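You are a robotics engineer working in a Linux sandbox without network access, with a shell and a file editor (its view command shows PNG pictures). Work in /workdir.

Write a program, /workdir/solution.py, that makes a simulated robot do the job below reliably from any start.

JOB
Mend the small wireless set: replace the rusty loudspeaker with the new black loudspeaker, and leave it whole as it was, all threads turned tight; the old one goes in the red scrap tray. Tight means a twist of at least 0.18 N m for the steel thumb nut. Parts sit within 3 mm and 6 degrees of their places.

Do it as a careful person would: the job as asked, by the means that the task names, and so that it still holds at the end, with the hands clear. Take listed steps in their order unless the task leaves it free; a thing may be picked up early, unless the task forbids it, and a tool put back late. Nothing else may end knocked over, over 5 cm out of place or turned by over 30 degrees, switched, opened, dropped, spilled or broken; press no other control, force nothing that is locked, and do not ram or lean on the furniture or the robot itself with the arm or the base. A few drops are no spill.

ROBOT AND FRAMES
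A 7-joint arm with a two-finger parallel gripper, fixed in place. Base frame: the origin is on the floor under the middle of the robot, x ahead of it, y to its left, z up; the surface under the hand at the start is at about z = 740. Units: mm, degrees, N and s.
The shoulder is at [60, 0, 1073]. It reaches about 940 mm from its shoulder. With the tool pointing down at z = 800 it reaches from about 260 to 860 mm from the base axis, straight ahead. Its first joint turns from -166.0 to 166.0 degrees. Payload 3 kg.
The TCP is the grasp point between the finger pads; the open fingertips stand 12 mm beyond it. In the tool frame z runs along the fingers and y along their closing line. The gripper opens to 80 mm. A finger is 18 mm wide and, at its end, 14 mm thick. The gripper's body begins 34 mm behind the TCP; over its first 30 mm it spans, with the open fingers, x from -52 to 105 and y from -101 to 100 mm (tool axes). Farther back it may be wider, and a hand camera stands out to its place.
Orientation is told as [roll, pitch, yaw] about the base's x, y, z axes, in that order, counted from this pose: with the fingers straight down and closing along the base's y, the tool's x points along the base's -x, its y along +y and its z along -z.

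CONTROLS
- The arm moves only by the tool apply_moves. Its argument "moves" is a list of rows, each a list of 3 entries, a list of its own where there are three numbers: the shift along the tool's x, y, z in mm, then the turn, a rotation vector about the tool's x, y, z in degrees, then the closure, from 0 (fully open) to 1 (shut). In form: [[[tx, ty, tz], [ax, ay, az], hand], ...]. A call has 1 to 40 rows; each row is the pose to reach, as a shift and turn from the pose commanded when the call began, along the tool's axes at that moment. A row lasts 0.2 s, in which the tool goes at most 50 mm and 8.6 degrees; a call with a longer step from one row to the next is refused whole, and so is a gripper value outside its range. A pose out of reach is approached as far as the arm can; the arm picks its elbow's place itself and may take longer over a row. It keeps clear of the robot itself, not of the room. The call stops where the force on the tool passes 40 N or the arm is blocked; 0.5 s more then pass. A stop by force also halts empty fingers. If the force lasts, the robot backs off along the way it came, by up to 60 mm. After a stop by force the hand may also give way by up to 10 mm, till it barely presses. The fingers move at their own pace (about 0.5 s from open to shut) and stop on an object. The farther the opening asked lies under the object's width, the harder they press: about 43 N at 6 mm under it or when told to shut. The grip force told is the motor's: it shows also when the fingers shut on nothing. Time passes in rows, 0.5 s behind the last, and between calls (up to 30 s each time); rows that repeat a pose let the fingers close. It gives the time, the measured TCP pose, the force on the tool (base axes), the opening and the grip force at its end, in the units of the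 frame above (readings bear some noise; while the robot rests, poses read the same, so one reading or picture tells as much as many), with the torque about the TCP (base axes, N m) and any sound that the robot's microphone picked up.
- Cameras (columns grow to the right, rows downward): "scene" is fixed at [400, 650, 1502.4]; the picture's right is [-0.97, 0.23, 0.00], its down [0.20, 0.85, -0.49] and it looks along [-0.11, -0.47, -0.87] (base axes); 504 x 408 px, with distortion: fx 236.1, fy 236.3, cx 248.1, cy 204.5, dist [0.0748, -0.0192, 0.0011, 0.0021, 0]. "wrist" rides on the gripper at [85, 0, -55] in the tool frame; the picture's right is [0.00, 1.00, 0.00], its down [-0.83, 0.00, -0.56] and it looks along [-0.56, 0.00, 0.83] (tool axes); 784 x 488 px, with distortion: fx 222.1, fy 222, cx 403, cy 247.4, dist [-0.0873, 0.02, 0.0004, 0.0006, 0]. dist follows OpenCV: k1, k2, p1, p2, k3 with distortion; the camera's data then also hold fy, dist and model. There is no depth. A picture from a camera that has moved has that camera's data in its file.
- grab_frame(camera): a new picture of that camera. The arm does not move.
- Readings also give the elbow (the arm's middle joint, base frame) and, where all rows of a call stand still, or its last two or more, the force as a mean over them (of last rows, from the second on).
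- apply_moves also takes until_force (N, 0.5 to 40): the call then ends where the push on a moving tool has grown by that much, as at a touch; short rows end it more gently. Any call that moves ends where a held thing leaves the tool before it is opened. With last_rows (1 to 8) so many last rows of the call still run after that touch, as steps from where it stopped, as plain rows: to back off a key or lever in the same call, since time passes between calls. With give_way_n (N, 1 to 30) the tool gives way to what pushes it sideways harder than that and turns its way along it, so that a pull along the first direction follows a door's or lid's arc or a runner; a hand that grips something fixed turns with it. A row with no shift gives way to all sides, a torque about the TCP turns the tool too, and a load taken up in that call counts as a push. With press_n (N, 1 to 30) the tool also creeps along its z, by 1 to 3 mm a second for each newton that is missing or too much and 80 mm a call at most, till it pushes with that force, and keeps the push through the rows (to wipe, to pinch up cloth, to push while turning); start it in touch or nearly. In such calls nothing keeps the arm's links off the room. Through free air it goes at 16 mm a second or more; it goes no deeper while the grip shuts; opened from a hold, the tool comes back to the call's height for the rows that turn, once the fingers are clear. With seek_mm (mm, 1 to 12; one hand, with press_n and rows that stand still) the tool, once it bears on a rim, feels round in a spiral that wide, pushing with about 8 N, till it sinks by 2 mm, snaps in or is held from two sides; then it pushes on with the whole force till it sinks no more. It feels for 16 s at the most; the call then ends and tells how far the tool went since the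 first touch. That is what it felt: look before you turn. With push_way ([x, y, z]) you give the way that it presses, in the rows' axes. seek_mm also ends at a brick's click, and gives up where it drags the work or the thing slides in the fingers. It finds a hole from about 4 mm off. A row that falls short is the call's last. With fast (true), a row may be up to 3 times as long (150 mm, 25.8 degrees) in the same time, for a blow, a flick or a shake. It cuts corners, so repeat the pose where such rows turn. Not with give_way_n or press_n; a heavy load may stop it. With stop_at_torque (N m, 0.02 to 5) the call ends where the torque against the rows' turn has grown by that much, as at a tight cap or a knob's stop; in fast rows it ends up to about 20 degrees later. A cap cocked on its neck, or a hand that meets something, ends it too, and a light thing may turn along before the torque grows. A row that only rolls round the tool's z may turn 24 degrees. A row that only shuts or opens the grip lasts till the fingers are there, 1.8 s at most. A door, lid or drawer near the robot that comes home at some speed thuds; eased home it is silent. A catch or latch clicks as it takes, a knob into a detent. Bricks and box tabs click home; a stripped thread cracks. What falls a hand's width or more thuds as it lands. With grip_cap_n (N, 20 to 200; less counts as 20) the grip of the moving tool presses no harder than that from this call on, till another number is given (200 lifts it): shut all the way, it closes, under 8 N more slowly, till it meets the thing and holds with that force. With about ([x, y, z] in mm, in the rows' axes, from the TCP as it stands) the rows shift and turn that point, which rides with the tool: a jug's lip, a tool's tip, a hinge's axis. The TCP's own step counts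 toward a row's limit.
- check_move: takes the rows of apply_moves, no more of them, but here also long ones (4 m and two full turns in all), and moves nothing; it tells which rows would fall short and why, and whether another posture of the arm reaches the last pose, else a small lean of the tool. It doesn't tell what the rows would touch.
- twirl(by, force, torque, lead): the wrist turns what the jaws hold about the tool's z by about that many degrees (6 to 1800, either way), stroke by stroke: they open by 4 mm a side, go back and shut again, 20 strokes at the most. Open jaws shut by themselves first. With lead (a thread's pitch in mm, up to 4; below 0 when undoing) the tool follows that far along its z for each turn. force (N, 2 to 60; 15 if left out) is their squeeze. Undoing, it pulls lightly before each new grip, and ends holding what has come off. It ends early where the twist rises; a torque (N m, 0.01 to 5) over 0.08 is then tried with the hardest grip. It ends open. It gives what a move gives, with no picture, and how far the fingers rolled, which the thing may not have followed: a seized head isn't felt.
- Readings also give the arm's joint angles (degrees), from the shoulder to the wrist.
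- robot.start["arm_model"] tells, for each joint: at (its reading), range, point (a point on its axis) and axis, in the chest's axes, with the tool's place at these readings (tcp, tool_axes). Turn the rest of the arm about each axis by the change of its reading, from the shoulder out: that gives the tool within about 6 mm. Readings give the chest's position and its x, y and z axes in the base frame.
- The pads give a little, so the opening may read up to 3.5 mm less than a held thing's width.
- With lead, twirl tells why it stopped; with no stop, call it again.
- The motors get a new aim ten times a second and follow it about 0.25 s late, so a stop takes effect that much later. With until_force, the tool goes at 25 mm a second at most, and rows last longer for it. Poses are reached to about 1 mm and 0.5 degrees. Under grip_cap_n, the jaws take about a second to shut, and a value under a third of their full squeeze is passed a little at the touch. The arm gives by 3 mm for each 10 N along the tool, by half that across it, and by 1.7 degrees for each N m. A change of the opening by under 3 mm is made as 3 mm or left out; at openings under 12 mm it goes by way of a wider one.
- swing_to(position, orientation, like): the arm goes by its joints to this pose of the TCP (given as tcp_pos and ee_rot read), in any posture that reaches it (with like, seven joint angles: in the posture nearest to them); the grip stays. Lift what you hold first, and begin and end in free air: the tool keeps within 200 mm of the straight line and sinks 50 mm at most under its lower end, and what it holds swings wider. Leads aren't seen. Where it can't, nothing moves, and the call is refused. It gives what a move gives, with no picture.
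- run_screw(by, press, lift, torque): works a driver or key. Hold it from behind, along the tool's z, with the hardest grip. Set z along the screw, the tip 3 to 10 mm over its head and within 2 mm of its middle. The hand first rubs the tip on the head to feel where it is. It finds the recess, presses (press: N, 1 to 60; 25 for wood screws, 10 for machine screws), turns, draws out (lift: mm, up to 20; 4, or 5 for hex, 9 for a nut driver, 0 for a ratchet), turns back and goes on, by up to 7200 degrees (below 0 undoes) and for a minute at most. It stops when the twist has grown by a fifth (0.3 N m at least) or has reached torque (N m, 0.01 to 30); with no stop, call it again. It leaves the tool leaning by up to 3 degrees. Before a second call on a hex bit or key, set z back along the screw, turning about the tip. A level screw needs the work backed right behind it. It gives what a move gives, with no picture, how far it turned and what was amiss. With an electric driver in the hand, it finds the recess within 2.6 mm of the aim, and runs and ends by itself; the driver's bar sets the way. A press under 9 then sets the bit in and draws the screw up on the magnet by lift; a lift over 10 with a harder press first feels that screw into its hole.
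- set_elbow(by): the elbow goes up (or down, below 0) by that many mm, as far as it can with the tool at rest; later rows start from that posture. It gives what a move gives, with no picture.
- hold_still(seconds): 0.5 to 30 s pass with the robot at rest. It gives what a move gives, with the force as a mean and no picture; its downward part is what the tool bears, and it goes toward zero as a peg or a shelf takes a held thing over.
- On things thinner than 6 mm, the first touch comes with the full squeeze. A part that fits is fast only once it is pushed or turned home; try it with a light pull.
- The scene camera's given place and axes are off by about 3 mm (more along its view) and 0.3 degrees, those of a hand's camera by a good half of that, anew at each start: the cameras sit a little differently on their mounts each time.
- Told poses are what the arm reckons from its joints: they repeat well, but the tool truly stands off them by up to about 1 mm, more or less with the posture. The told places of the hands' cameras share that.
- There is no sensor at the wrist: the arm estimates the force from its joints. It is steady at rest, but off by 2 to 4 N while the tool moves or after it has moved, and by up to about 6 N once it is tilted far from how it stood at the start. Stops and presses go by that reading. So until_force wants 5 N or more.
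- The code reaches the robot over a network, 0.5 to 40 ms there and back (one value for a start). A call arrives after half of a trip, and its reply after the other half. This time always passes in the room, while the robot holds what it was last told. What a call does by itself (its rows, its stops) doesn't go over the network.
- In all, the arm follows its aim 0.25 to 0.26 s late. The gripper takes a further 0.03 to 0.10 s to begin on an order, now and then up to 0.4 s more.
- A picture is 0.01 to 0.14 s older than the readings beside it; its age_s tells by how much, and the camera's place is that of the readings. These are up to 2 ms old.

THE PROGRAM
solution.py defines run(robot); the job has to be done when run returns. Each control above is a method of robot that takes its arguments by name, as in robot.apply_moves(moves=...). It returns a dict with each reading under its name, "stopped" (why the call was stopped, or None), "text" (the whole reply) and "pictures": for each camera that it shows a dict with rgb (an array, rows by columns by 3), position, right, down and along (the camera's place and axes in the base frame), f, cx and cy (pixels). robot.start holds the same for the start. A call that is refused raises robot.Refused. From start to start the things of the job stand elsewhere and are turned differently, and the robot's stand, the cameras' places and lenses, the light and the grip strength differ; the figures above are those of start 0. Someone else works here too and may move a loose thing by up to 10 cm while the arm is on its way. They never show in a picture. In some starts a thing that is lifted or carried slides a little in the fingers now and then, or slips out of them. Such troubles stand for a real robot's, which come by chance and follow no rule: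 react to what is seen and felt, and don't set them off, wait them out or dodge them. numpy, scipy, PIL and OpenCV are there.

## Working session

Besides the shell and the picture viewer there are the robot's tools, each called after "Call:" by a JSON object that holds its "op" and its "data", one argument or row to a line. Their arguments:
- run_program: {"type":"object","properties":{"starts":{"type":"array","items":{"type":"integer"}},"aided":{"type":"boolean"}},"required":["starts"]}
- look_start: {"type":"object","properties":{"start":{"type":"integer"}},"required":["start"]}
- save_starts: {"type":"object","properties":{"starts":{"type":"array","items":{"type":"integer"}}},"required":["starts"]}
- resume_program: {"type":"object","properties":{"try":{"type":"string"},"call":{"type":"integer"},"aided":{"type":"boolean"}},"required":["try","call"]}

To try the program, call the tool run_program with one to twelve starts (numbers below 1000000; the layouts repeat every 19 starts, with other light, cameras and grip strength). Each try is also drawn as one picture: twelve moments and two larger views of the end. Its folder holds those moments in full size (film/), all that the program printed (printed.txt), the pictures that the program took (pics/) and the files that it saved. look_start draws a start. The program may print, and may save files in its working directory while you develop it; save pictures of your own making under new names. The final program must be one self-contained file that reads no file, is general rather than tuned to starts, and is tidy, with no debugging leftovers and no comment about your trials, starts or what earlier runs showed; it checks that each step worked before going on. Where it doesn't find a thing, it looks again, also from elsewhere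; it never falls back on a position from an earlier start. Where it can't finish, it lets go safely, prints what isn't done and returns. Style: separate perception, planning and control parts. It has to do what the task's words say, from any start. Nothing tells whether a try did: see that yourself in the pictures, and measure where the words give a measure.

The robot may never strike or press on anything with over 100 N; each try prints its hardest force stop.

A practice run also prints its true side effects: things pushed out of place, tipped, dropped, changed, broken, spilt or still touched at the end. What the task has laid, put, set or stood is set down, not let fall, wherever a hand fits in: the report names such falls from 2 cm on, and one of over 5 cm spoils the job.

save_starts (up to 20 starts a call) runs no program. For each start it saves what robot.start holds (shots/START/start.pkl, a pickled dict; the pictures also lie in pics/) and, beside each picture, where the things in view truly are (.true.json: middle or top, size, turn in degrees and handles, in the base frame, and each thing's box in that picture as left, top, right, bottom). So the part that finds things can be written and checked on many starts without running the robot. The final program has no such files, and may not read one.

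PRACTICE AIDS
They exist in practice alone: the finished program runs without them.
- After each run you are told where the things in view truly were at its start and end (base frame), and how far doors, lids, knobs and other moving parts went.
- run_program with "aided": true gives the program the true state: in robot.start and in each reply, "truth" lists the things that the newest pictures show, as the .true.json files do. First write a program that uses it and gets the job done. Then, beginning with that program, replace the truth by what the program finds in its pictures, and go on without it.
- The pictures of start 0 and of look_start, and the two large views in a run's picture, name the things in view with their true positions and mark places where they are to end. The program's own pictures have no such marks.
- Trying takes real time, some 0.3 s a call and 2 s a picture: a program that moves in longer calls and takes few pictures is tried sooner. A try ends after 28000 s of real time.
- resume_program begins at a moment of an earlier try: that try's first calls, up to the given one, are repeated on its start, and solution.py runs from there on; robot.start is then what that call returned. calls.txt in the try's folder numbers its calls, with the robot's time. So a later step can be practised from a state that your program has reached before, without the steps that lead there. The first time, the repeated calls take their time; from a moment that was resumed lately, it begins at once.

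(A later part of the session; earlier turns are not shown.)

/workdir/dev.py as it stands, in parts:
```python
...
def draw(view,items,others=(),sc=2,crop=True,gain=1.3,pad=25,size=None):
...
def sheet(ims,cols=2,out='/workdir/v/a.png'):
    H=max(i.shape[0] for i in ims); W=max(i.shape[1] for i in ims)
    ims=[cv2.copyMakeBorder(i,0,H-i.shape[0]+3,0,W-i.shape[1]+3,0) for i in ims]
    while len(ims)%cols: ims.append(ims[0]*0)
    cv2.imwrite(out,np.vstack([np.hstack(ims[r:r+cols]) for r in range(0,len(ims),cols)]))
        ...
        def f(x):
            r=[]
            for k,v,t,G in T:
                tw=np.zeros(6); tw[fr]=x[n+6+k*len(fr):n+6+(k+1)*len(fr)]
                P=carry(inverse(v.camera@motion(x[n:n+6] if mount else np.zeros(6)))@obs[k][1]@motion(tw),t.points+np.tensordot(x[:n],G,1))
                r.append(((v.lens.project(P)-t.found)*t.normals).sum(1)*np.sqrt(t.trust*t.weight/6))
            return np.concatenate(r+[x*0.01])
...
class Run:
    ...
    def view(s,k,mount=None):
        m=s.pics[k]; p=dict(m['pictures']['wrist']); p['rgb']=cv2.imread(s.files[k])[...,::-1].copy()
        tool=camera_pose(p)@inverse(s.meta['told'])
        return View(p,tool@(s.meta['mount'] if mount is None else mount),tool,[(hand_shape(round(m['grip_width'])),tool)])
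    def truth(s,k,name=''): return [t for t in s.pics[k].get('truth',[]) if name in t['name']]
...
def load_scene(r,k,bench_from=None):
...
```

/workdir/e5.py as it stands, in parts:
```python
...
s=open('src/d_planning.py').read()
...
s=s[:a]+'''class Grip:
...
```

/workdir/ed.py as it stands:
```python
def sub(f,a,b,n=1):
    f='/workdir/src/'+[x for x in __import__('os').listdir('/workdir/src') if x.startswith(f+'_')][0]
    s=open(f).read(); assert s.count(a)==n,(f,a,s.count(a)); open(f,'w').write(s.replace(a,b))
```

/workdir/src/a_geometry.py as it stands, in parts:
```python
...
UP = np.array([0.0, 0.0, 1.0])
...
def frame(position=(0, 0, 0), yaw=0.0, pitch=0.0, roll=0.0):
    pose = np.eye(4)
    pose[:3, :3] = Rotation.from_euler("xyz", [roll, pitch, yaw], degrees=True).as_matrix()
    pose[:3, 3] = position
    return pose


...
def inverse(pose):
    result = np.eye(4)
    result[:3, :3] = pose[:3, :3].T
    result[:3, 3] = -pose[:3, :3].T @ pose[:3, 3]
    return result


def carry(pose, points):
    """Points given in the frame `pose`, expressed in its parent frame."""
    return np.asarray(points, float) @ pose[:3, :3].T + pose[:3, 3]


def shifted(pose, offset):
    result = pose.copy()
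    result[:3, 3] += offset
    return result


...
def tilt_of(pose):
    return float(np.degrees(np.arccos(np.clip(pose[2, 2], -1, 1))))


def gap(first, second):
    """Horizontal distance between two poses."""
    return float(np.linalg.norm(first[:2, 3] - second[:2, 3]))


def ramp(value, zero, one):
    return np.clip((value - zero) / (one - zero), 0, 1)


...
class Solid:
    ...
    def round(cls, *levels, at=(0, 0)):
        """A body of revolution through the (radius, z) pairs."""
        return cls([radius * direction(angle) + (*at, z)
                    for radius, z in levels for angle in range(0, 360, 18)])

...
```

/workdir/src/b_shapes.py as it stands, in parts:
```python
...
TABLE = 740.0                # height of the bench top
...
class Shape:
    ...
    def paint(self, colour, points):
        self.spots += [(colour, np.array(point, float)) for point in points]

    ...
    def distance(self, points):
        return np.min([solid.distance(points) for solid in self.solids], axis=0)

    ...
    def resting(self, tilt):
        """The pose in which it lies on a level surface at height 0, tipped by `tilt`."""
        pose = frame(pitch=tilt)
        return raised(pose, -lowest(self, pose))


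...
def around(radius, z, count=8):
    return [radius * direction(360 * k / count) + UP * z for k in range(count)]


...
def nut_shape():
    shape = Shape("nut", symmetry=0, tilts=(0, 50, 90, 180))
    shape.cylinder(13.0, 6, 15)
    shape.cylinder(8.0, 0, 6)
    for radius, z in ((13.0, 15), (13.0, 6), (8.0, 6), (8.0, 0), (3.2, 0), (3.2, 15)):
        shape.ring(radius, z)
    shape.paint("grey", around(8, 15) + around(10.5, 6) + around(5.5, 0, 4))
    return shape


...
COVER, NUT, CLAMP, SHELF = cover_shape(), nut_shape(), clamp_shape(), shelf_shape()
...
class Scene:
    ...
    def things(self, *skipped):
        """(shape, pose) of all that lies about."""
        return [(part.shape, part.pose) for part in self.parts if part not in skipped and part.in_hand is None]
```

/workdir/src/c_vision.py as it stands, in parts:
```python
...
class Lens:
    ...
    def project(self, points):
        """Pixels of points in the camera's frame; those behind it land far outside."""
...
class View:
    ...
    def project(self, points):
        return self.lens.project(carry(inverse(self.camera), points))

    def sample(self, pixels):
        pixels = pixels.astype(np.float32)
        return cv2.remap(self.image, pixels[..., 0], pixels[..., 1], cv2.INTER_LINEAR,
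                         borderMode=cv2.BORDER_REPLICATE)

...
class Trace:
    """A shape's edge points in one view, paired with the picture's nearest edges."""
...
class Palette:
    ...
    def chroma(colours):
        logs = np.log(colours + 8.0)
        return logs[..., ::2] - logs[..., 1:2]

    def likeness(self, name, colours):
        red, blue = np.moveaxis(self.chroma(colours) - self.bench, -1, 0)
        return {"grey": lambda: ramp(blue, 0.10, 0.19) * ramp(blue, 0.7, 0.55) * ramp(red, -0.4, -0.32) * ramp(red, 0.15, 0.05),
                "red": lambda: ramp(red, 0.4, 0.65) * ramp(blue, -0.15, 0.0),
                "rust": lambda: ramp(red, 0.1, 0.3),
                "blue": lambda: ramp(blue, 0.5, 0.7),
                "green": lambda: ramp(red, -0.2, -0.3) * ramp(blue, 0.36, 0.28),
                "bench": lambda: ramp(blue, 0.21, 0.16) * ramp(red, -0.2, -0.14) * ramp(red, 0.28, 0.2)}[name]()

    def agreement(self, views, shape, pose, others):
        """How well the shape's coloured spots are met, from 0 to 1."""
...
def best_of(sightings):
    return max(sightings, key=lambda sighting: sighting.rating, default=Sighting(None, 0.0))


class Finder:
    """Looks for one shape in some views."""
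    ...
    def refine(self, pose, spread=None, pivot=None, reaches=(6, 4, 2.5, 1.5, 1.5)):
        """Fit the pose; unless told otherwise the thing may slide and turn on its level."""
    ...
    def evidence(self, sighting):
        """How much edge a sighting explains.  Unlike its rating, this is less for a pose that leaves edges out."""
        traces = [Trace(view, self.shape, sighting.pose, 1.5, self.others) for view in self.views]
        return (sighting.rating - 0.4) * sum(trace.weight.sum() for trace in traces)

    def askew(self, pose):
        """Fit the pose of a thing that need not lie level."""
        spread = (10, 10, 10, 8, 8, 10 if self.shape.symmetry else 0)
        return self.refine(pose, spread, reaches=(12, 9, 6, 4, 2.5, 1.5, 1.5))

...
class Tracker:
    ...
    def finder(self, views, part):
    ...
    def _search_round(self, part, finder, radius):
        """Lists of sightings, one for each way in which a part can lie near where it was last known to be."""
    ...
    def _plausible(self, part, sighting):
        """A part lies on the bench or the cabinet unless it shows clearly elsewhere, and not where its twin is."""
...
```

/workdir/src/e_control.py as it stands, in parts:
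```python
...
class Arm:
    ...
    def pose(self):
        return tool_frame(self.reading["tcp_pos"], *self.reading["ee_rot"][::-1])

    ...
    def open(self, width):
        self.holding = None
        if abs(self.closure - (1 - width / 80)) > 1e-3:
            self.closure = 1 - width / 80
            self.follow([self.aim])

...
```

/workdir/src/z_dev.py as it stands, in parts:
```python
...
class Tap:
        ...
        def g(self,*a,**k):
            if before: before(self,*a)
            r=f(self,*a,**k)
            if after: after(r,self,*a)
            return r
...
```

```bash
cd /workdir; echo == 108; tail -42 runs/045_start108/steps.log | cut -c1-150; echo == 109; grep -v "settle\|  cab" runs/045_start109/steps.log | sed -n 22,90p | cut -c1-150
```

```text
== 108
[140 t257 p31]  loose thumb nut False 0.44/27 [394.59 514.78 740.  ] err[-331.4  101.8 -100.5] dyaw0.0 tilt0.0/0
[140 t257 p31] SEARCH thumb nut
[144 t264 p32]  loose thumb nut True 0.55/27 [443.88 505.59 746.13] err[-287.6   94.2  -97.1] dyaw0.0 tilt50.0/0
[144 t264 p32] !reach again thumb nut [444. 506. 746.]
[144 t264 p32] !TROUBLE the hand cannot get at the thumb nut [394.7, 514.9, 950.5]
[144 t264 p32] REGROUP thumb nut
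[144 t264 p32] SEARCH thumb nut
[146 t278 p33]   cab True 0.94/10 [658.1  398.22] 9.57 err[ 2.3 -1.7  0. ] dy
[146 t278 p33]  seat thumb nut False 0.06/3 [-121.38  141.5   -93.87  -66.04   14.91  141.63] err[-287.6   94.2  -97.1] dyaw0.0 tilt50.0/0
[146 t278 p33]  loose thumb nut True 0.69/95 [450.07 517.33 753.  ] err[-282.4  100.6  -95. ] dyaw0.0 tilt90.0/0
[146 t278 p33] TAKE thumb nut
[146 t278 p33] !TROUBLE the hand cannot get at the thumb nut [444.1, 505.1, 949.8]
[146 t278 p33] REGROUP thumb nut
[146 t278 p33] SEARCH thumb nut
[148 t300 p34]   cab True 0.94/10 [657.53 398.9 ] 9.68 err[ 1.7 -1.   0. ] dy
[148 t300 p34]  seat thumb nut False 0.06/3 [-112.6   151.63  -87.    116.09   21.04 -116.09] err[-282.4  100.6  -95. ] dyaw0.0 tilt90.0/0
[148 t300 p34]  loose thumb nut True 0.69/88 [455.74 508.49 746.13] err[-275.2   98.3  -97.1] dyaw0.0 tilt50.0/0
[148 t300 p34] TAKE thumb nut
[148 t300 p34] !TROUBLE the hand cannot get at the thumb nut [449.8, 518.3, 950.6]
[148 t300 p34] REGROUP thumb nut
[148 t300 p34] SEARCH thumb nut
[150 t322 p35]   cab True 0.93/10 [657.85 398.91] 9.7 err[ 2.1 -1.   0. ] dy
[150 t322 p35]  seat thumb nut False 0.05/3 [-108.76  142.06  -93.87  -60.32   21.64  129.36] err[-275.2   98.3  -97.1] dyaw0.0 tilt50.0/0
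[150 t322 p35]  loose thumb nut True 0.70/93 [457.59 503.69 753.  ] err[-273.9   95.8  -95. ] dyaw0.0 tilt90.0/0
[150 t322 p35] TAKE thumb nut
[154 t344 p36]  seat thumb nut False 0.00/3 [-107.75  137.02  -87.    -96.08   47.02   96.08] err[-273.9   95.8  -95. ] dyaw0.0 tilt90.0/0
[154 t344 p36]  loose thumb nut True 0.61/81 [388.21 551.4  740.  ] err[-337.8  138.4 -100.5] dyaw0.0 tilt0.0/0
[154 t344 p36] !reach again thumb nut [388. 551. 740.]
[154 t344 p36] !TROUBLE the hand cannot get at the thumb nut [452.7, 508.5, 872.4]
[154 t344 p36] REGROUP thumb nut
[156 t364 p36] SEARCH thumb nut
[160 t368 p37]   cab True 0.93/10 [658.19 399.32] 9.86 err[ 2.4 -0.6  0. ] dy
[160 t368 p37]  loose thumb nut True 0.70/89 [396.25 563.03 746.13] err[-331.8  144.7  -97.1] dyaw0.0 tilt50.0/0
[160 t368 p37] TAKE thumb nut
[160 t368 p37] !TROUBLE the hand cannot get at the thumb nut [388.3, 551.6, 950.3]
[160 t368 p37] REGROUP thumb nut
[160 t368 p37] SEARCH thumb nut
[162 t388 p38]   cab True 0.93/10 [658.15 399.51] 9.93 err[ 2.4 -0.4  0. ] dy
[162 t388 p38]  loose thumb nut True 0.72/87 [396.22 563.11 746.13] err[-332.   144.8  -97.1] dyaw0.0 tilt50.0/0
[162 t388 p38] TAKE thumb nut
[162 t388 p38] !TROUBLE the hand cannot get at the thumb nut [395.8, 562.3, 949.5]
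[162 t388 p38] !END cpu 199
== 109
[95 t149 p21]  loose thumb nut True 0.85/6 [ 510.44 -458.86  740.  ] err[0.4 1.1 0.5] dyaw0.0 tilt0.0/0
[95 t149 p21] TAKE thumb nut
[99 t153 p22]  loose thumb nut True 0.78/6 [ 510.36 -459.06  740.  ] err[0.4 0.9 0.5] dyaw0.0 tilt0.0/0
[101 t154 p23]  loose thumb nut True 0.80/6 [ 510.5  -458.66  740.  ] err[0.5 1.3 0.5] dyaw0.0 tilt0.0/0
[106 t160 p24]  held thumb nut 0.79/1 [ 0.74  0.75 15.04] d [ 0.2 -0.9  0.3  0.1  0.1  0. ] w 25.2 err[0.4 1.9 0. ] dyaw0.0 tilt0.1/0
[108 t168 p24] !TROUBLE the part has left the fingers [582.0, 320.1, 789.9]
[108 t168 p24] REGROUP thumb nut
[109 t173 p24] PARK 
[113 t180 p25] !slid thumb nut 0.37/12 [ 7.99  0.86 11.83] d [ 6.7 -2.7  3.2  1.3  3.6  0. ] w 0.0 err[-165.8 -183.1  -52. ] dyaw0.0 tilt3.7/0
[117 t185 p26] !slid thumb nut 0.42/12 [8.64 0.84 5.63] d [ 0.2 -0.1  6.2  1.2  2.9 -0. ] w 0.0 err[-132.  -187.3  -48.4] dyaw0.0 tilt11.0/0
[121 t190 p27] !slid thumb nut 0.45/12 [8.56 0.67 9.32] d [ 0.4  0.  -3.7  0.4  1.1  0. ] w 0.0 err[-162.  -177.4  -59.1] dyaw0.0 tilt1.1/0
[124 t196 p27] !lower False [ 510. -460.  740.] tilt 0 dz 59.7
[128 t204 p28]  held thumb nut 0.40/12 [8.77 0.72 9.51] d [ 0.2 -0.1 -0.2  0.1  0.1 -0. ] w 0.0 err[ 79.5 -88.6  45.5] dyaw0.0 tilt0.3/0
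[131 t209 p28] !lower False [680. 200. 740.] tilt 0 dz 60.1
[135 t218 p29]  held thumb nut 0.40/12 [8.46 0.78 9.68] d [-0.3  0.  -0.2  0.   0.   0. ] w 0.0 err[ -70.4 -215.   -52.2] dyaw0.0 tilt24.1/0
[137 t222 p29]  lower True [ 600. -500.  740.] tilt 24 dz -0.7
[140 t225 p30]  loose thumb nut False 0.28/27 [ 602.54 -496.51  740.  ] err[ -69.5 -213.5 -100.5] dyaw0.0 tilt0.0/0
[140 t225 p30] SEARCH thumb nut
[144 t234 p31]  loose thumb nut False 0.53/47 [ 602.54 -496.51  740.  ] err[ -69.5 -213.5 -100.5] dyaw0.0 tilt0.0/0
[146 t255 p32]  loose thumb nut True 0.67/78 [ 453.12 -350.22  753.  ] err[-224.3  -72.4  -95. ] dyaw0.0 tilt90.0/0
[146 t255 p32] TAKE thumb nut
[150 t276 p33]  loose thumb nut False 0.62/47 [ 453.12 -350.22  753.  ] err[-224.3  -72.4  -95. ] dyaw0.0 tilt90.0/0
[150 t276 p33] SEARCH thumb nut
[154 t289 p34]  loose thumb nut False 0.47/47 [ 453.12 -350.22  753.  ] err[-224.3  -72.4  -95. ] dyaw0.0 tilt90.0/0
[156 t309 p35]  loose thumb nut False 0.55/47 [ 453.12 -350.22  753.  ] err[-224.3  -72.4  -95. ] dyaw0.0 tilt90.0/0
[158 t326 p36]  loose thumb nut False 0.81/47 [ 453.12 -350.22  753.  ] err[-224.3  -72.4  -95. ] dyaw0.0 tilt90.0/0
[160 t348 p37]  loose thumb nut False 0.57/47 [ 453.12 -350.22  753.  ] err[-224.3  -72.4  -95. ] dyaw0.0 tilt90.0/0
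[162 t367 p38]  loose thumb nut False 0.75/47 [ 358.63 -266.02  753.  ] err[-318.8   11.8  -95. ] dyaw0.0 tilt90.0/0
[164 t387 p39]  loose thumb nut False 0.55/47 [ 550.17 -436.71  753.  ] err[-127.3 -158.9  -95. ] dyaw0.0 tilt90.0/0
[166 t406 p40]  loose thumb nut False 0.52/27 [ 249.6  -352.11  753.  ] err[-427.8  -74.3  -95. ] dyaw0.0 tilt90.0/0
[168 t417 p41]  loose thumb nut False 0.61/27 [ 371.22 -578.02  753.  ] err[-306.2 -300.2  -95. ] dyaw0.0 tilt90.0/0
[170 t429 p42]  loose thumb nut True 0.65/79 [ 442.07 -247.75  746.13] err[-235.7   35.3  -97.1] dyaw0.0 tilt50.0/0
[170 t429 p42] !reach again thumb nut [ 442. -248.  746.]
[174 t452 p43]  loose thumb nut False 0.50/47 [ 442.07 -247.75  746.13] err[-235.7   35.3  -97.1] dyaw0.0 tilt50.0/0
[174 t452 p43] SEARCH thumb nut
[178 t462 p44]  loose thumb nut False 0.48/47 [ 442.07 -247.75  746.13] err[-235.7   35.3  -97.1] dyaw0.0 tilt50.0/0
[180 t480 p45]  loose thumb nut False 0.58/47 [ 442.07 -247.75  746.13] err[-235.7   35.3  -97.1] dyaw0.0 tilt50.0/0
[182 t497 p46]  loose thumb nut False 0.57/47 [ 442.07 -247.75  746.13] err[-235.7   35.3  -97.1] dyaw0.0 tilt50.0/0
[184 t520 p47]  loose thumb nut False 0.61/47 [ 442.07 -247.75  746.13] err[-235.7   35.3  -97.1] dyaw0.0 tilt50.0/0
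[186 t541 p48]  loose thumb nut False 0.58/47 [ 395.58 -217.59  746.13] err[-282.2   65.4  -97.1] dyaw0.0 tilt50.0/0
[188 t560 p49]  loose thumb nut False 0.48/47 [ 551.13 -318.5   746.13] err[-126.6  -35.5  -97.1] dyaw0.0 tilt50.0/0
[190 t580 p50]  loose thumb nut False 0.58/27 [ 300.89 -319.23  746.13] err[-376.9  -36.2  -97.1] dyaw0.0 tilt50.0/0
[192 t591 p51]  loose thumb nut True 0.69/81 [ 439.05 -442.34  753.  ] err[-237.3 -165.5  -95. ] dyaw0.0 tilt90.0/0
[192 t591 p51] !reach again thumb nut [ 439. -442.  753.]
[196 t614 p52]  loose thumb nut False 0.49/27 [ 439.05 -442.34  753.  ] err[-237.3 -165.5  -95. ] dyaw0.0 tilt90.0/0
[196 t614 p52] SEARCH thumb nut
[200 t621 p53]  loose thumb nut True 0.49/60 [ 441.73 -428.2   753.  ] err[-235.7 -150.3  -95. ] dyaw0.0 tilt90.0/0
[200 t621 p53] !reach again thumb nut [ 442. -428.  753.]
[204 t636 p54]  loose thumb nut False 0.62/27 [ 441.73 -428.2   753.  ] err[-235.7 -150.3  -95. ] dyaw0.0 tilt90.0/0
[204 t636 p54] SEARCH thumb nut
[208 t645 p55]  loose thumb nut True 0.50/87 [ 450.79 -420.95  753.  ] err[-228.7 -138.5  -95. ] dyaw0.0 tilt90.0/0
[208 t645 p55] !reach again thumb nut [ 451. -421.  753.]
[212 t667 p56]  loose thumb nut False 0.62/27 [ 450.79 -420.95  753.  ] err[-228.7 -138.5  -95. ] dyaw0.0 tilt90.0/0
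[212 t667 p56] SEARCH thumb nut
[216 t676 p57]  loose thumb nut False 0.53/47 [ 450.79 -420.95  753.  ] err[-228.7 -138.5  -95. ] dyaw0.0 tilt90.0/0
[218 t694 p58]  loose thumb nut False 0.57/47 [ 450.79 -420.95  753.  ] err[-228.7 -138.5  -95. ] dyaw0.0 tilt90.0/0
[220 t711 p59]  loose thumb nut False 0.73/47 [ 450.79 -420.95  753.  ] err[-228.7 -138.5  -95. ] dyaw0.0 tilt90.0/0
[222 t732 p60]  loose thumb nut False 0.59/47 [ 450.79 -420.95  753.  ] err[-228.7 -138.5  -95. ] dyaw0.0 tilt90.0/0
[224 t751 p61]  loose thumb nut False 0.55/47 [ 362.35 -325.66  753.  ] err[-317.1  -43.2  -95. ] dyaw0.0 tilt90.0/0
[226 t770 p62]  loose thumb nut False 0.64/47 [ 539.22 -516.23  753.  ] err[-140.3 -233.8  -95. ] dyaw0.0 tilt90.0/0
[228 t788 p63]  loose thumb nut False 0.48/27 [ 232.7  -409.43  753.  ] err[-446.8 -127.   -95. ] dyaw0.0 tilt90.0/0
[230 t800 p64]  loose thumb nut False 0.62/27 [ 333.73 -649.    753.  ] err[-345.8 -366.5  -95. ] dyaw0.0 tilt90.0/0
[232 t811 p65]  loose thumb nut False 0.58/47 [ 455.53 -202.61  753.  ] err[-223.9   79.9  -95. ] dyaw0.0 tilt90.0/0
[234 t829 p66]  seat thumb nut False 0.12/3 [185.34   8.56 -87.    73.37  66.55 -73.37] err[  7.4 -38.7 -95. ] dyaw0.0 tilt90.0/0
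[234 t829 p66]  loose thumb nut False 0.57/47 [ 686.92 -321.19  753.  ] err[  7.4 -38.7 -95. ] dyaw0.0 tilt90.0/0
[236 t848 p67]  loose thumb nut False 0.62/27 [  82.22 -443.8   753.  ] err[-597.3 -161.3  -95. ] dyaw0.0 tilt90.0/0
[238 t859 p68]  loose thumb nut False 0.65/27 [  95.21 -703.47  753.  ] err[-584.3 -421.   -95. ] dyaw0.0 tilt90.0/0
[240 t870 p69]  seat thumb nut False 0.15/3 [-108.04 -129.54  -87.     73.51   66.46  -73.51] err[-178.5  227.4  -95. ] dyaw0.0 tilt90.0/0
[240 t870 p69]  loose thumb nut True 0.89/85 [704.85  17.82 746.13] err[  99.8 -267.1    3.9] dyaw0.0 tilt50.0/0
```

```bash
cd /workdir; grep -v "settle\|  cab" runs/045_start110/steps.log | sed -n 24,62p | cut -c1-150; for s in 106 113; do grep -v "settle\|  cab" runs/045_start$s/steps.log | grep -B6 -A2 "TUMBLE 77" | cut -c1-150; done; cat > u8.py <<'E'
from dev import *
ims=[]
for st,k in ((106,62),(113,65),(108,34),(109,32),(109,42),(109,51)):
    r=Run(45,st); v=r.view(k); p=[q for q in r.pics[k+1]['parts'] if q[0]=='thumb nut'][0][1]
    a=draw(v,[(NUT,p)],crop=False,sc=.62); cv2.putText(a,f'{st} {k}',(3,15),0,.5,(0,255,255),1); ims.append(a)
sheet(ims,3)
E
python3 u8.py
```

```text
[98 t156 p22]  loose thumb nut True 0.71/6 [157.62 511.38 740.  ] err[-0.4  0.4  0.5] dyaw0.0 tilt0.0/0
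[100 t157 p23]  loose thumb nut True 0.79/6 [157.89 511.52 740.  ] err[-0.1  0.5  0.5] dyaw0.0 tilt0.0/0
[105 t163 p24]  held thumb nut 0.83/1 [-1.4   0.43 15.27] d [-0.3 -1.2 -0.2  0.1 -0.1  0. ] w 24.8 err[-0.3  0.2  0.2] dyaw0.0 tilt0.2/0
[111 t180 p24] SEARCH thumb nut
[115 t187 p25]  loose thumb nut True 0.78/103 [655.3  129.07 753.  ] err[-0.3 -0.6  0. ] dyaw0.0 tilt90.0/90
[115 t187 p25] TUMBLE 78:90/90
[115 t187 p25] TAKE thumb nut
[119 t209 p26]  loose thumb nut True 0.86/81 [655.57 129.6  753.  ] err[ 0.  -0.1  0. ] dyaw0.0 tilt90.0/90
[121 t216 p27]  loose thumb nut True 0.83/97 [655.1  129.65 753.  ] err[-0.4 -0.1  0. ] dyaw0.0 tilt90.0/90
[126 t230 p28]  held thumb nut 0.91/1 [-10.07   0.76  12.29] d [-0.  -0.6  0.1 -0.  -0.  -0. ] w 24.8 err[0.6 0.3 0.1] dyaw0.0 tilt89.9/90
[126 t230 p28] PARK 
[128 t238 p29]  held thumb nut 0.85/1 [-9.98  0.77 12.2 ] d [-0.  -0.   0.1 -0.  -0.  -0. ] w 25.0 err[ 0.3 -0.   0.3] dyaw0.0 tilt8.2/8
[130 t242 p29]  lower True [120. 530. 740.] tilt 8 dz 0.2
[133 t245 p30]  loose thumb nut True 0.62/59 [229.7  491.85 746.13] err[118.1 -37.1   3.9] dyaw0.0 tilt50.0/0
[133 t245 p30] TAKE thumb nut
[137 t255 p31]  loose thumb nut True 0.69/61 [294.86 549.12 746.13] err[181.6  13.7   3.9] dyaw0.0 tilt50.0/0
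[137 t255 p31] !reach again thumb nut [295. 549. 746.]
[137 t255 p31] !TROUBLE the hand cannot get at the thumb nut [238.3, 495.2, 871.8]
[137 t255 p31] REGROUP thumb nut
[139 t269 p31] SEARCH thumb nut
[143 t274 p32]  loose thumb nut True 0.86/80 [296.05 549.25 746.13] err[181.6  13.1   3.9] dyaw0.0 tilt50.0/0
[143 t274 p32] TAKE thumb nut
[143 t274 p32] !TROUBLE the hand cannot get at the thumb nut [294.8, 549.3, 949.8]
[143 t274 p32] REGROUP thumb nut
[143 t274 p32] SEARCH thumb nut
[145 t297 p33]  loose thumb nut True 0.85/77 [325.57 485.71 746.13] err[203.7 -48.3   3.9] dyaw0.0 tilt50.0/0
[145 t297 p33] TAKE thumb nut
[145 t297 p33] !TROUBLE the hand cannot get at the thumb nut [296.2, 548.8, 949.9]
[145 t297 p33] REGROUP thumb nut
[145 t297 p33] SEARCH thumb nut
[147 t320 p34]  seat thumb nut False 0.09/3 [-144.51  -34.17  -93.87   46.18   34.33  -99.03] err[203.7 -48.3   3.9] dyaw0.0 tilt50.0/0
[147 t320 p34]  loose thumb nut True 0.70/78 [323.44 475.36 753.  ] err[212.  -60.6   6. ] dyaw0.0 tilt90.0/0
[147 t320 p34] TAKE thumb nut
[151 t343 p35]  seat thumb nut False 0.18/3 [-139.21  -43.3   -87.     -0.09   90.      0.09] err[212.  -60.6   6. ] dyaw0.0 tilt90.0/0
[151 t343 p35]  loose thumb nut True 0.65/87 [331.1  483.38 753.  ] err[207.8 -51.6   6. ] dyaw0.0 tilt90.0/0
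[151 t343 p35] !reach again thumb nut [331. 483. 753.]
[151 t343 p35] !TROUBLE the hand cannot get at the thumb nut [330.8, 469.2, 872.2]
[151 t343 p35] REGROUP thumb nut
[153 t361 p35] SEARCH thumb nut
[236 t491 p53] !reach again thumb nut [353. 349. 740.]
[238 t497 p54]  loose thumb nut True 0.83/74 [353.5  348.35 740.  ] err[-0.5  0.4  0.5] dyaw0.0 tilt0.0/0
[240 t503 p55]  loose thumb nut True 0.80/82 [353.26 348.57 740.  ] err[-0.7  0.6  0.5] dyaw0.0 tilt0.0/0
[245 t513 p56]  held thumb nut 0.89/1 [-0.37  0.57 14.59] d [-0.1 -0.7  0.2 -0.  -0.1 -0. ] w 24.8 err[-0.8  0.5  0.2] dyaw0.0 tilt0.3/0
[249 t522 p56] SEARCH thumb nut
[253 t526 p57]  loose thumb nut True 0.65/59 [495.11 355.69 746.13] err[167.1 -35.2  -2.1] dyaw0.0 tilt50.0/90
[253 t526 p57] TUMBLE 77:50/90
[253 t526 p57] TAKE thumb nut
[253 t526 p57] !TROUBLE the hand cannot get at the thumb nut [332.3, 382.9, 950.1]
[246 t539 p57]  loose thumb nut True 0.87/6 [450.59 340.49 740.  ] err[ 0.6 -0.5  0.5] dyaw0.0 tilt0.0/0
[248 t541 p58]  loose thumb nut True 0.76/6 [450.71 340.79 740.  ] err[ 0.7 -0.2  0.5] dyaw0.0 tilt0.0/0
[253 t546 p59]  held thumb nut 0.90/1 [-0.5  -0.5  14.95] d [ 0.1 -0.5  0.1  0.1  0.2 -0. ] w 24.6 err[ 1.  -0.3 -0.1] dyaw0.0 tilt0.4/1
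[257 t556 p59] SEARCH thumb nut
[261 t562 p60]  seat thumb nut False 0.00/3 [-191.46  -27.36 -100.      0.      0.    159.61] err[ 9.3 -2.7 -5.5] dyaw0.0 tilt0.0/90
[261 t562 p60]  loose thumb nut True 0.72/82 [357.   441.59 746.13] err[-74.8 157.9  -2.1] dyaw0.0 tilt50.0/90
[261 t562 p60] TUMBLE 77:50/90
[261 t562 p60] TAKE thumb nut
[261 t562 p60] !TROUBLE the hand cannot get at the thumb nut [444.1, 276.7, 950.1]
```

View /workdir/v/a.png

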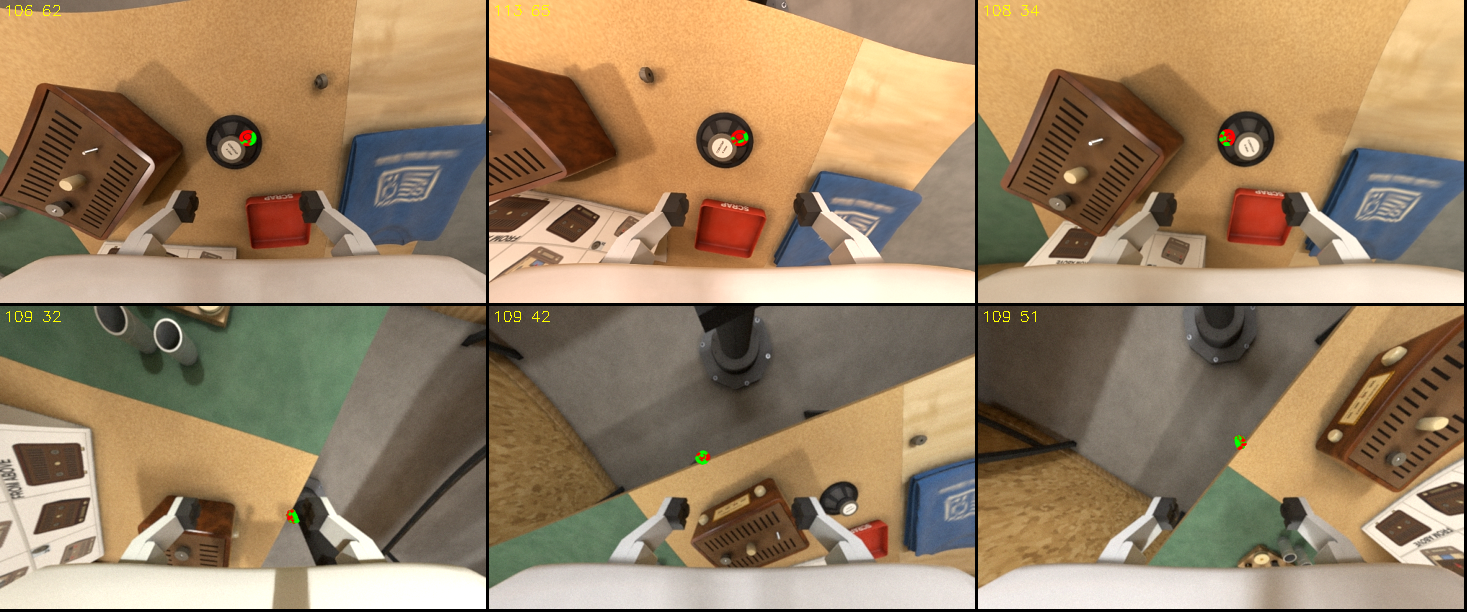

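```bash
cd /workdir; cat > u9.py <<'E'
from dev import *
ims=[]
for st,k in ((106,57),(113,60),(110,30),(106,62),(113,65),(110,31)):
    r=Run(45,st); v=r.view(k); sc,t,pl=load_scene(r,k); n=[p for p in sc.parts if p.kind=='nut'][0]
    T=[x for x in r.truth(k,'thumb nut') if x['centre'][2]<790]
    if not T: print(st,k,'not in view'); continue
    T=T[0]; f=t.finder([v],n); g=Finder([v],NUT,None,f.others); out=[]
    for yaw in range(0,360,30):
        p=frame((0,0,TABLE),yaw)@NUT.resting({47:50,48:50}.get(round(T['tilt']),round(T['tilt']/10)*10)); p=shifted(p,(np.array(T['centre'])-carry(p,UP*7.5))*(1,1,0)); s=g.refine(p); out.append((g.evidence(s),s.rating,s.pose))
    e,ra,p=max(out,key=lambda o:o[0])
    print(st,k,T['tilt'],'evid',round(e),'edge',round(ra,2),'agree',round(r.palette.agreement([v],NUT,p,f.others),2),'dist',gap(n.pose,p).__round__(), 'chroma',(r.palette.chroma(v.sample(v.project(carry(p,around(10,15)+around(10.5,6)))[None]))[0]-r.palette.bench).mean(0))
    ims.append(draw(v,[(NUT,p)],size=230,pad=14))
sheet(ims,6)
E
python3 u9.py
```

```text
106 57 90 evid 75 edge 0.91 agree 0.44 dist 3 chroma [-0.08  0.15]
113 60 90 evid 50 edge 0.84 agree 0.41 dist 3 chroma [-0.05  0.15]
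110 30 0 evid 36 edge 0.61 agree 0.86 dist 1 chroma [-0.09  0.18]
106 62 90 evid 70 edge 0.81 agree 0.39 dist 166 chroma [-0.09  0.15]
113 65 90 evid 78 edge 0.92 agree 0.0 dist 220 chroma [-0.03  0.11]
110 31 0 evid 44 edge 0.8 agree 1.0 dist 120 chroma [-0.11  0.17]
```

View /workdir/v/a.png

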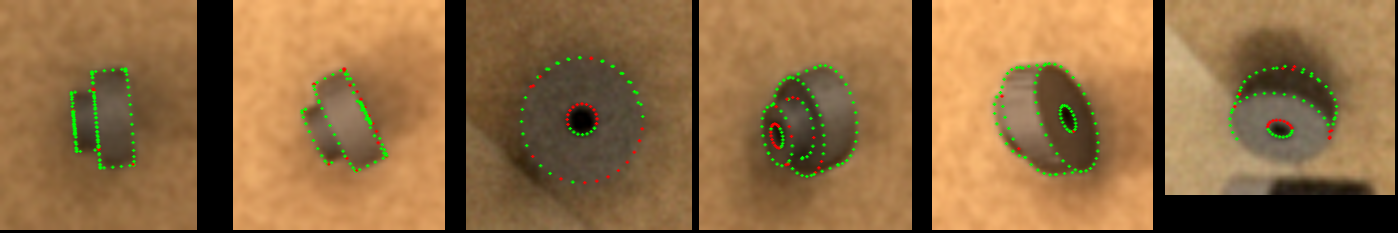

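```bash
cd /workdir; python3 - <<'E'
from ed import sub
sub('b','''    shape.paint("grey", around(8, 15) + around(10.5, 6) + around(5.5, 0, 4))
''','''    shape.paint("steel", around(8, 15) + around(13, 10.5) + around(10.5, 6) + around(5.5, 0, 4))
''')
sub('c','''                "red": lambda:''','''                "steel": lambda: ramp(blue, 0.04, 0.11) * ramp(blue, 0.7, 0.55) * ramp(red, -0.4, -0.32) * ramp(red, 0.15, 0.05),
                "red": lambda:''')
sub('c','''    def askew(self, pose):
''','''    def contrast(self, pose):
        """By how much the thing's colour differs from most of what is round it; chance edges show little."""
        view = self.views[-1]
        inside = view.project(carry(pose, self.shape.cloud)).astype(np.float32)
        outline = cv2.convexHull(inside)[:, 0]
        middle = outline.mean(axis=0)
        inner, outer = (np.log(view.sample(middle + scale * (pixels[None] - middle))[0] + 15)
                        for scale, pixels in ((0.85, inside), (1.4, outline)))
        return float(np.quantile(np.linalg.norm(outer - np.median(inner, axis=0), axis=1), 0.25))

    def askew(self, pose):
''')
E
cat > u10.py <<'E'
from dev import *
from multiprocessing import Pool
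def work(a):
    n,st=a; r=Run(n,st); rows=[]; ks=[]
    for k,m in enumerate(r.pics):
        for i,q in enumerate(m['parts']):
            if q[0] in('thumb nut','clamp') and q[4] and q[2] is None: ks.append((k,i))
    for k,i in ks[::max(1,len(ks)//14)]:
        sc,t,pl=load_scene(r,k); p=sc.parts[i]; v=r.view(k); f=t.finder([v],p)
        T=[np.array(x['centre']) for x in r.truth(k,'thumb nut' if p.kind=='nut' else 'speaker clamp') if 'centre' in x]
        S=[s for L in t._search_round(p,f,160) for s in L if t._plausible(p,s) and s.rating>.4]
        seen=[]
        for s in sorted(S,key=lambda s:-s.rating):
            c=carry(s.pose,UP*(7.5 if p.kind=='nut' else 24)); d=min([np.linalg.norm((c-x)[:2]) for x in T]+[999])
            if any(np.linalg.norm(c-o)<20 for o in seen): continue
            seen.append(c)
            inside=min(sh.distance(carry(inverse(po),c[None]))[0] for sh,po in sc.things(p))
            rows.append((p.kind,d<12,round(s.rating,2),round(f.contrast(s.pose),2),round(inside),n,st,k,round(d)))
    return rows
if __name__=='__main__':
    J=[(45,s) for s in range(106,114)]+[(40,s) for s in (52,53,55,56,58,60)]
    R=sum(Pool(4).map(work,J),[]); pickle.dump(R,open('v/rows.pkl','wb'))
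    for kind in('nut','clamp'):
        A=[x for x in R if x[0]==kind and x[1]]; B=[x for x in R if x[0]==kind and not x[1]]
        print(kind,'true',len(A),'rating q',np.quantile([x[2] for x in A],(0,.05,.2,.5)),'contrast q',np.quantile([x[3] for x in A],(0,.05,.2,.5)),sorted(A,key=lambda x:x[3])[:4])
        print(kind,'false',len(B),'inside',sum(x[4]<0 for x in B)); print([x[2:] for x in sorted(B,key=lambda x:-x[3]) if x[4]>=0 and x[2]>.45][:40])
E
nproc; time OMP_NUM_THREADS=1 python3 u10.py
```

```text
2
Still running in the background as job /tmp/bash_jobs.1000/6a9c549707d2 (pid 15018).
```

```bash
cat /tmp/bash_jobs.1000/6a9c549707d2/stdout /tmp/bash_jobs.1000/6a9c549707d2/stderr; ps aux --sort=-%cpu | head -6 | cut -c1-150
```

```text
2
USER       PID %CPU %MEM    VSZ   RSS TTY      STAT START   TIME COMMAND
root     14178  0.6  0.0      0     0 ?        I    15:55   0:27 [kdamond.0]
```

```bash
cat /tmp/bash_jobs.1000/6a9c549707d2/stdout /tmp/bash_jobs.1000/6a9c549707d2/stderr | sed 's/np.float64//g; s/np.True_/T/g' | cut -c1-2600
```

```text
2
nut true 120 rating q [0.41 0.58 0.74 0.82] contrast q [0.23 0.26 0.27 0.34] [('nut', T, 0.59, 0.23, 161, 45, 111, 69, 5), ('nut', T, 0.88, 0.23, 128, 40, 56, 125, 1), ('nut', T, 0.81, 0.24, 162, 45, 111, 67, 1), ('nut', T, 0.8, 0.25, 167, 45, 107, 55, 2)]
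nut false 140 inside 74
[(0.46, 1.49, 124, 45, 109, 51, 260), (0.46, 1.34, 2, 45, 109, 72, 246), (0.52, 1.02, 3, 45, 110, 37, 193), (0.49, 0.92, 2, 45, 108, 34, 360), (0.51, 0.75, 5, 45, 110, 39, 220), (0.52, 0.72, 76, 45, 107, 65, 149), (0.62, 0.68, 185, 45, 109, 42, 354), (0.47, 0.66, 76, 45, 107, 69, 151), (0.52, 0.62, 212, 45, 106, 48, 135), (0.61, 0.62, 8, 45, 108, 37, 379), (0.52, 0.6, 170, 45, 109, 51, 289), (0.86, 0.58, 151, 45, 107, 25, 999), (0.57, 0.53, 9, 45, 106, 63, 150), (0.48, 0.53, 6, 45, 113, 70, 141), (0.49, 0.52, 79, 45, 107, 61, 142), (0.58, 0.51, 5, 45, 106, 59, 233), (0.61, 0.51, 9, 45, 106, 65, 151), (0.54, 0.49, 76, 45, 107, 61, 154), (0.47, 0.49, 6, 45, 110, 39, 224), (0.66, 0.48, 8, 45, 110, 37, 219), (0.46, 0.47, 3, 45, 106, 67, 232), (0.67, 0.46, 87, 40, 56, 152, 167), (0.65, 0.44, 85, 40, 56, 155, 157), (0.95, 0.43, 164, 45, 112, 60, 999), (0.58, 0.43, 78, 40, 52, 145, 116), (0.85, 0.42, 153, 45, 107, 33, 999), (0.52, 0.42, 3, 45, 110, 31, 147), (0.59, 0.42, 80, 40, 60, 135, 219), (0.95, 0.41, 153, 45, 107, 37, 999), (0.49, 0.41, 3, 45, 110, 39, 191), (0.85, 0.4, 153, 45, 107, 49, 999), (0.95, 0.39, 153, 45, 107, 29, 999), (0.95, 0.39, 153, 45, 107, 41, 999), (0.96, 0.38, 153, 45, 107, 45, 999), (0.49, 0.38, 240, 40, 58, 149, 141), (0.94, 0.36, 164, 45, 112, 58, 999), (0.5, 0.35, 10, 45, 109, 54, 100), (0.65, 0.35, 88, 40, 56, 152, 189), (0.52, 0.31, 3, 45, 110, 35, 192), (0.58, 0.26, 12, 45, 113, 60, 167)]
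clamp true 58 rating q [0.64 0.76 0.82 0.88] contrast q [0.17 0.26 0.42 0.55] [('clamp', T, 0.8, 0.17, 102, 40, 53, 77, 1), ('clamp', T, 0.66, 0.25, 108, 40, 55, 93, 0), ('clamp', T, 0.73, 0.25, 124, 40, 60, 86, 1), ('clamp', T, 0.88, 0.26, 103, 40, 53, 80, 1)]
clamp false 10 inside 4
[(0.48, 0.37, 129, 40, 56, 100, 204), (0.47, 0.28, 10, 40, 52, 83, 38), (0.58, 0.13, 130, 40, 56, 103, 107)]

real	25m40.745s
user	48m53.926s
sys	0m12.876s
```

```bash
cd /workdir; cat > u11.py <<'E'
from dev import *
ims=[]
for n,st,k in ((40,56,152),(40,52,145),(40,60,135),(45,109,42),(45,107,61),(45,106,48)):
    r=Run(n,st); sc,t,pl=load_scene(r,k); p=[q for q in sc.parts if q.kind=='nut' and q.astray][0]; v=r.view(k); f=t.finder([v],p)
    T=[np.array(x['centre']) for x in r.truth(k,'thumb nut') if 'centre' in x]
    S=[s for L in t._search_round(p,f,160) for s in L if t._plausible(p,s) and min([np.linalg.norm((s.pose[:3,3]-x)[:2]) for x in T]+[999])>25 and f.contrast(s.pose)>.2]
    s=best_of(S); g=Finder([v],NUT,None,f.others); print(n,st,k,round(s.rating,2),s.pose[:3,3].round(),round(tilt_of(s.pose)),'shown',round(Trace(v,NUT,s.pose,1.5,f.others).shown,2))
    ims.append(draw(v,[(NUT,s.pose)],size=230,pad=40))
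sheet(ims,6)
E
time python3 u11.py
```

```text
40 56 152 0.67 [645. 577. 753.] 90 shown 1.0
40 52 145 0.58 [773. 276. 753.] 90 shown 1.0
40 60 135 0.59 [703. 627. 753.] 90 shown 1.0
45 109 42 0.62 [ 443. -547.  753.] 90 shown 1.0
45 107 61 0.54 [368. 612. 753.] 90 shown 1.0
45 106 48 0.52 [161. 335. 753.] 90 shown 1.0
real	1m7.970s
user	1m8.056s
sys	0m0.406s
```

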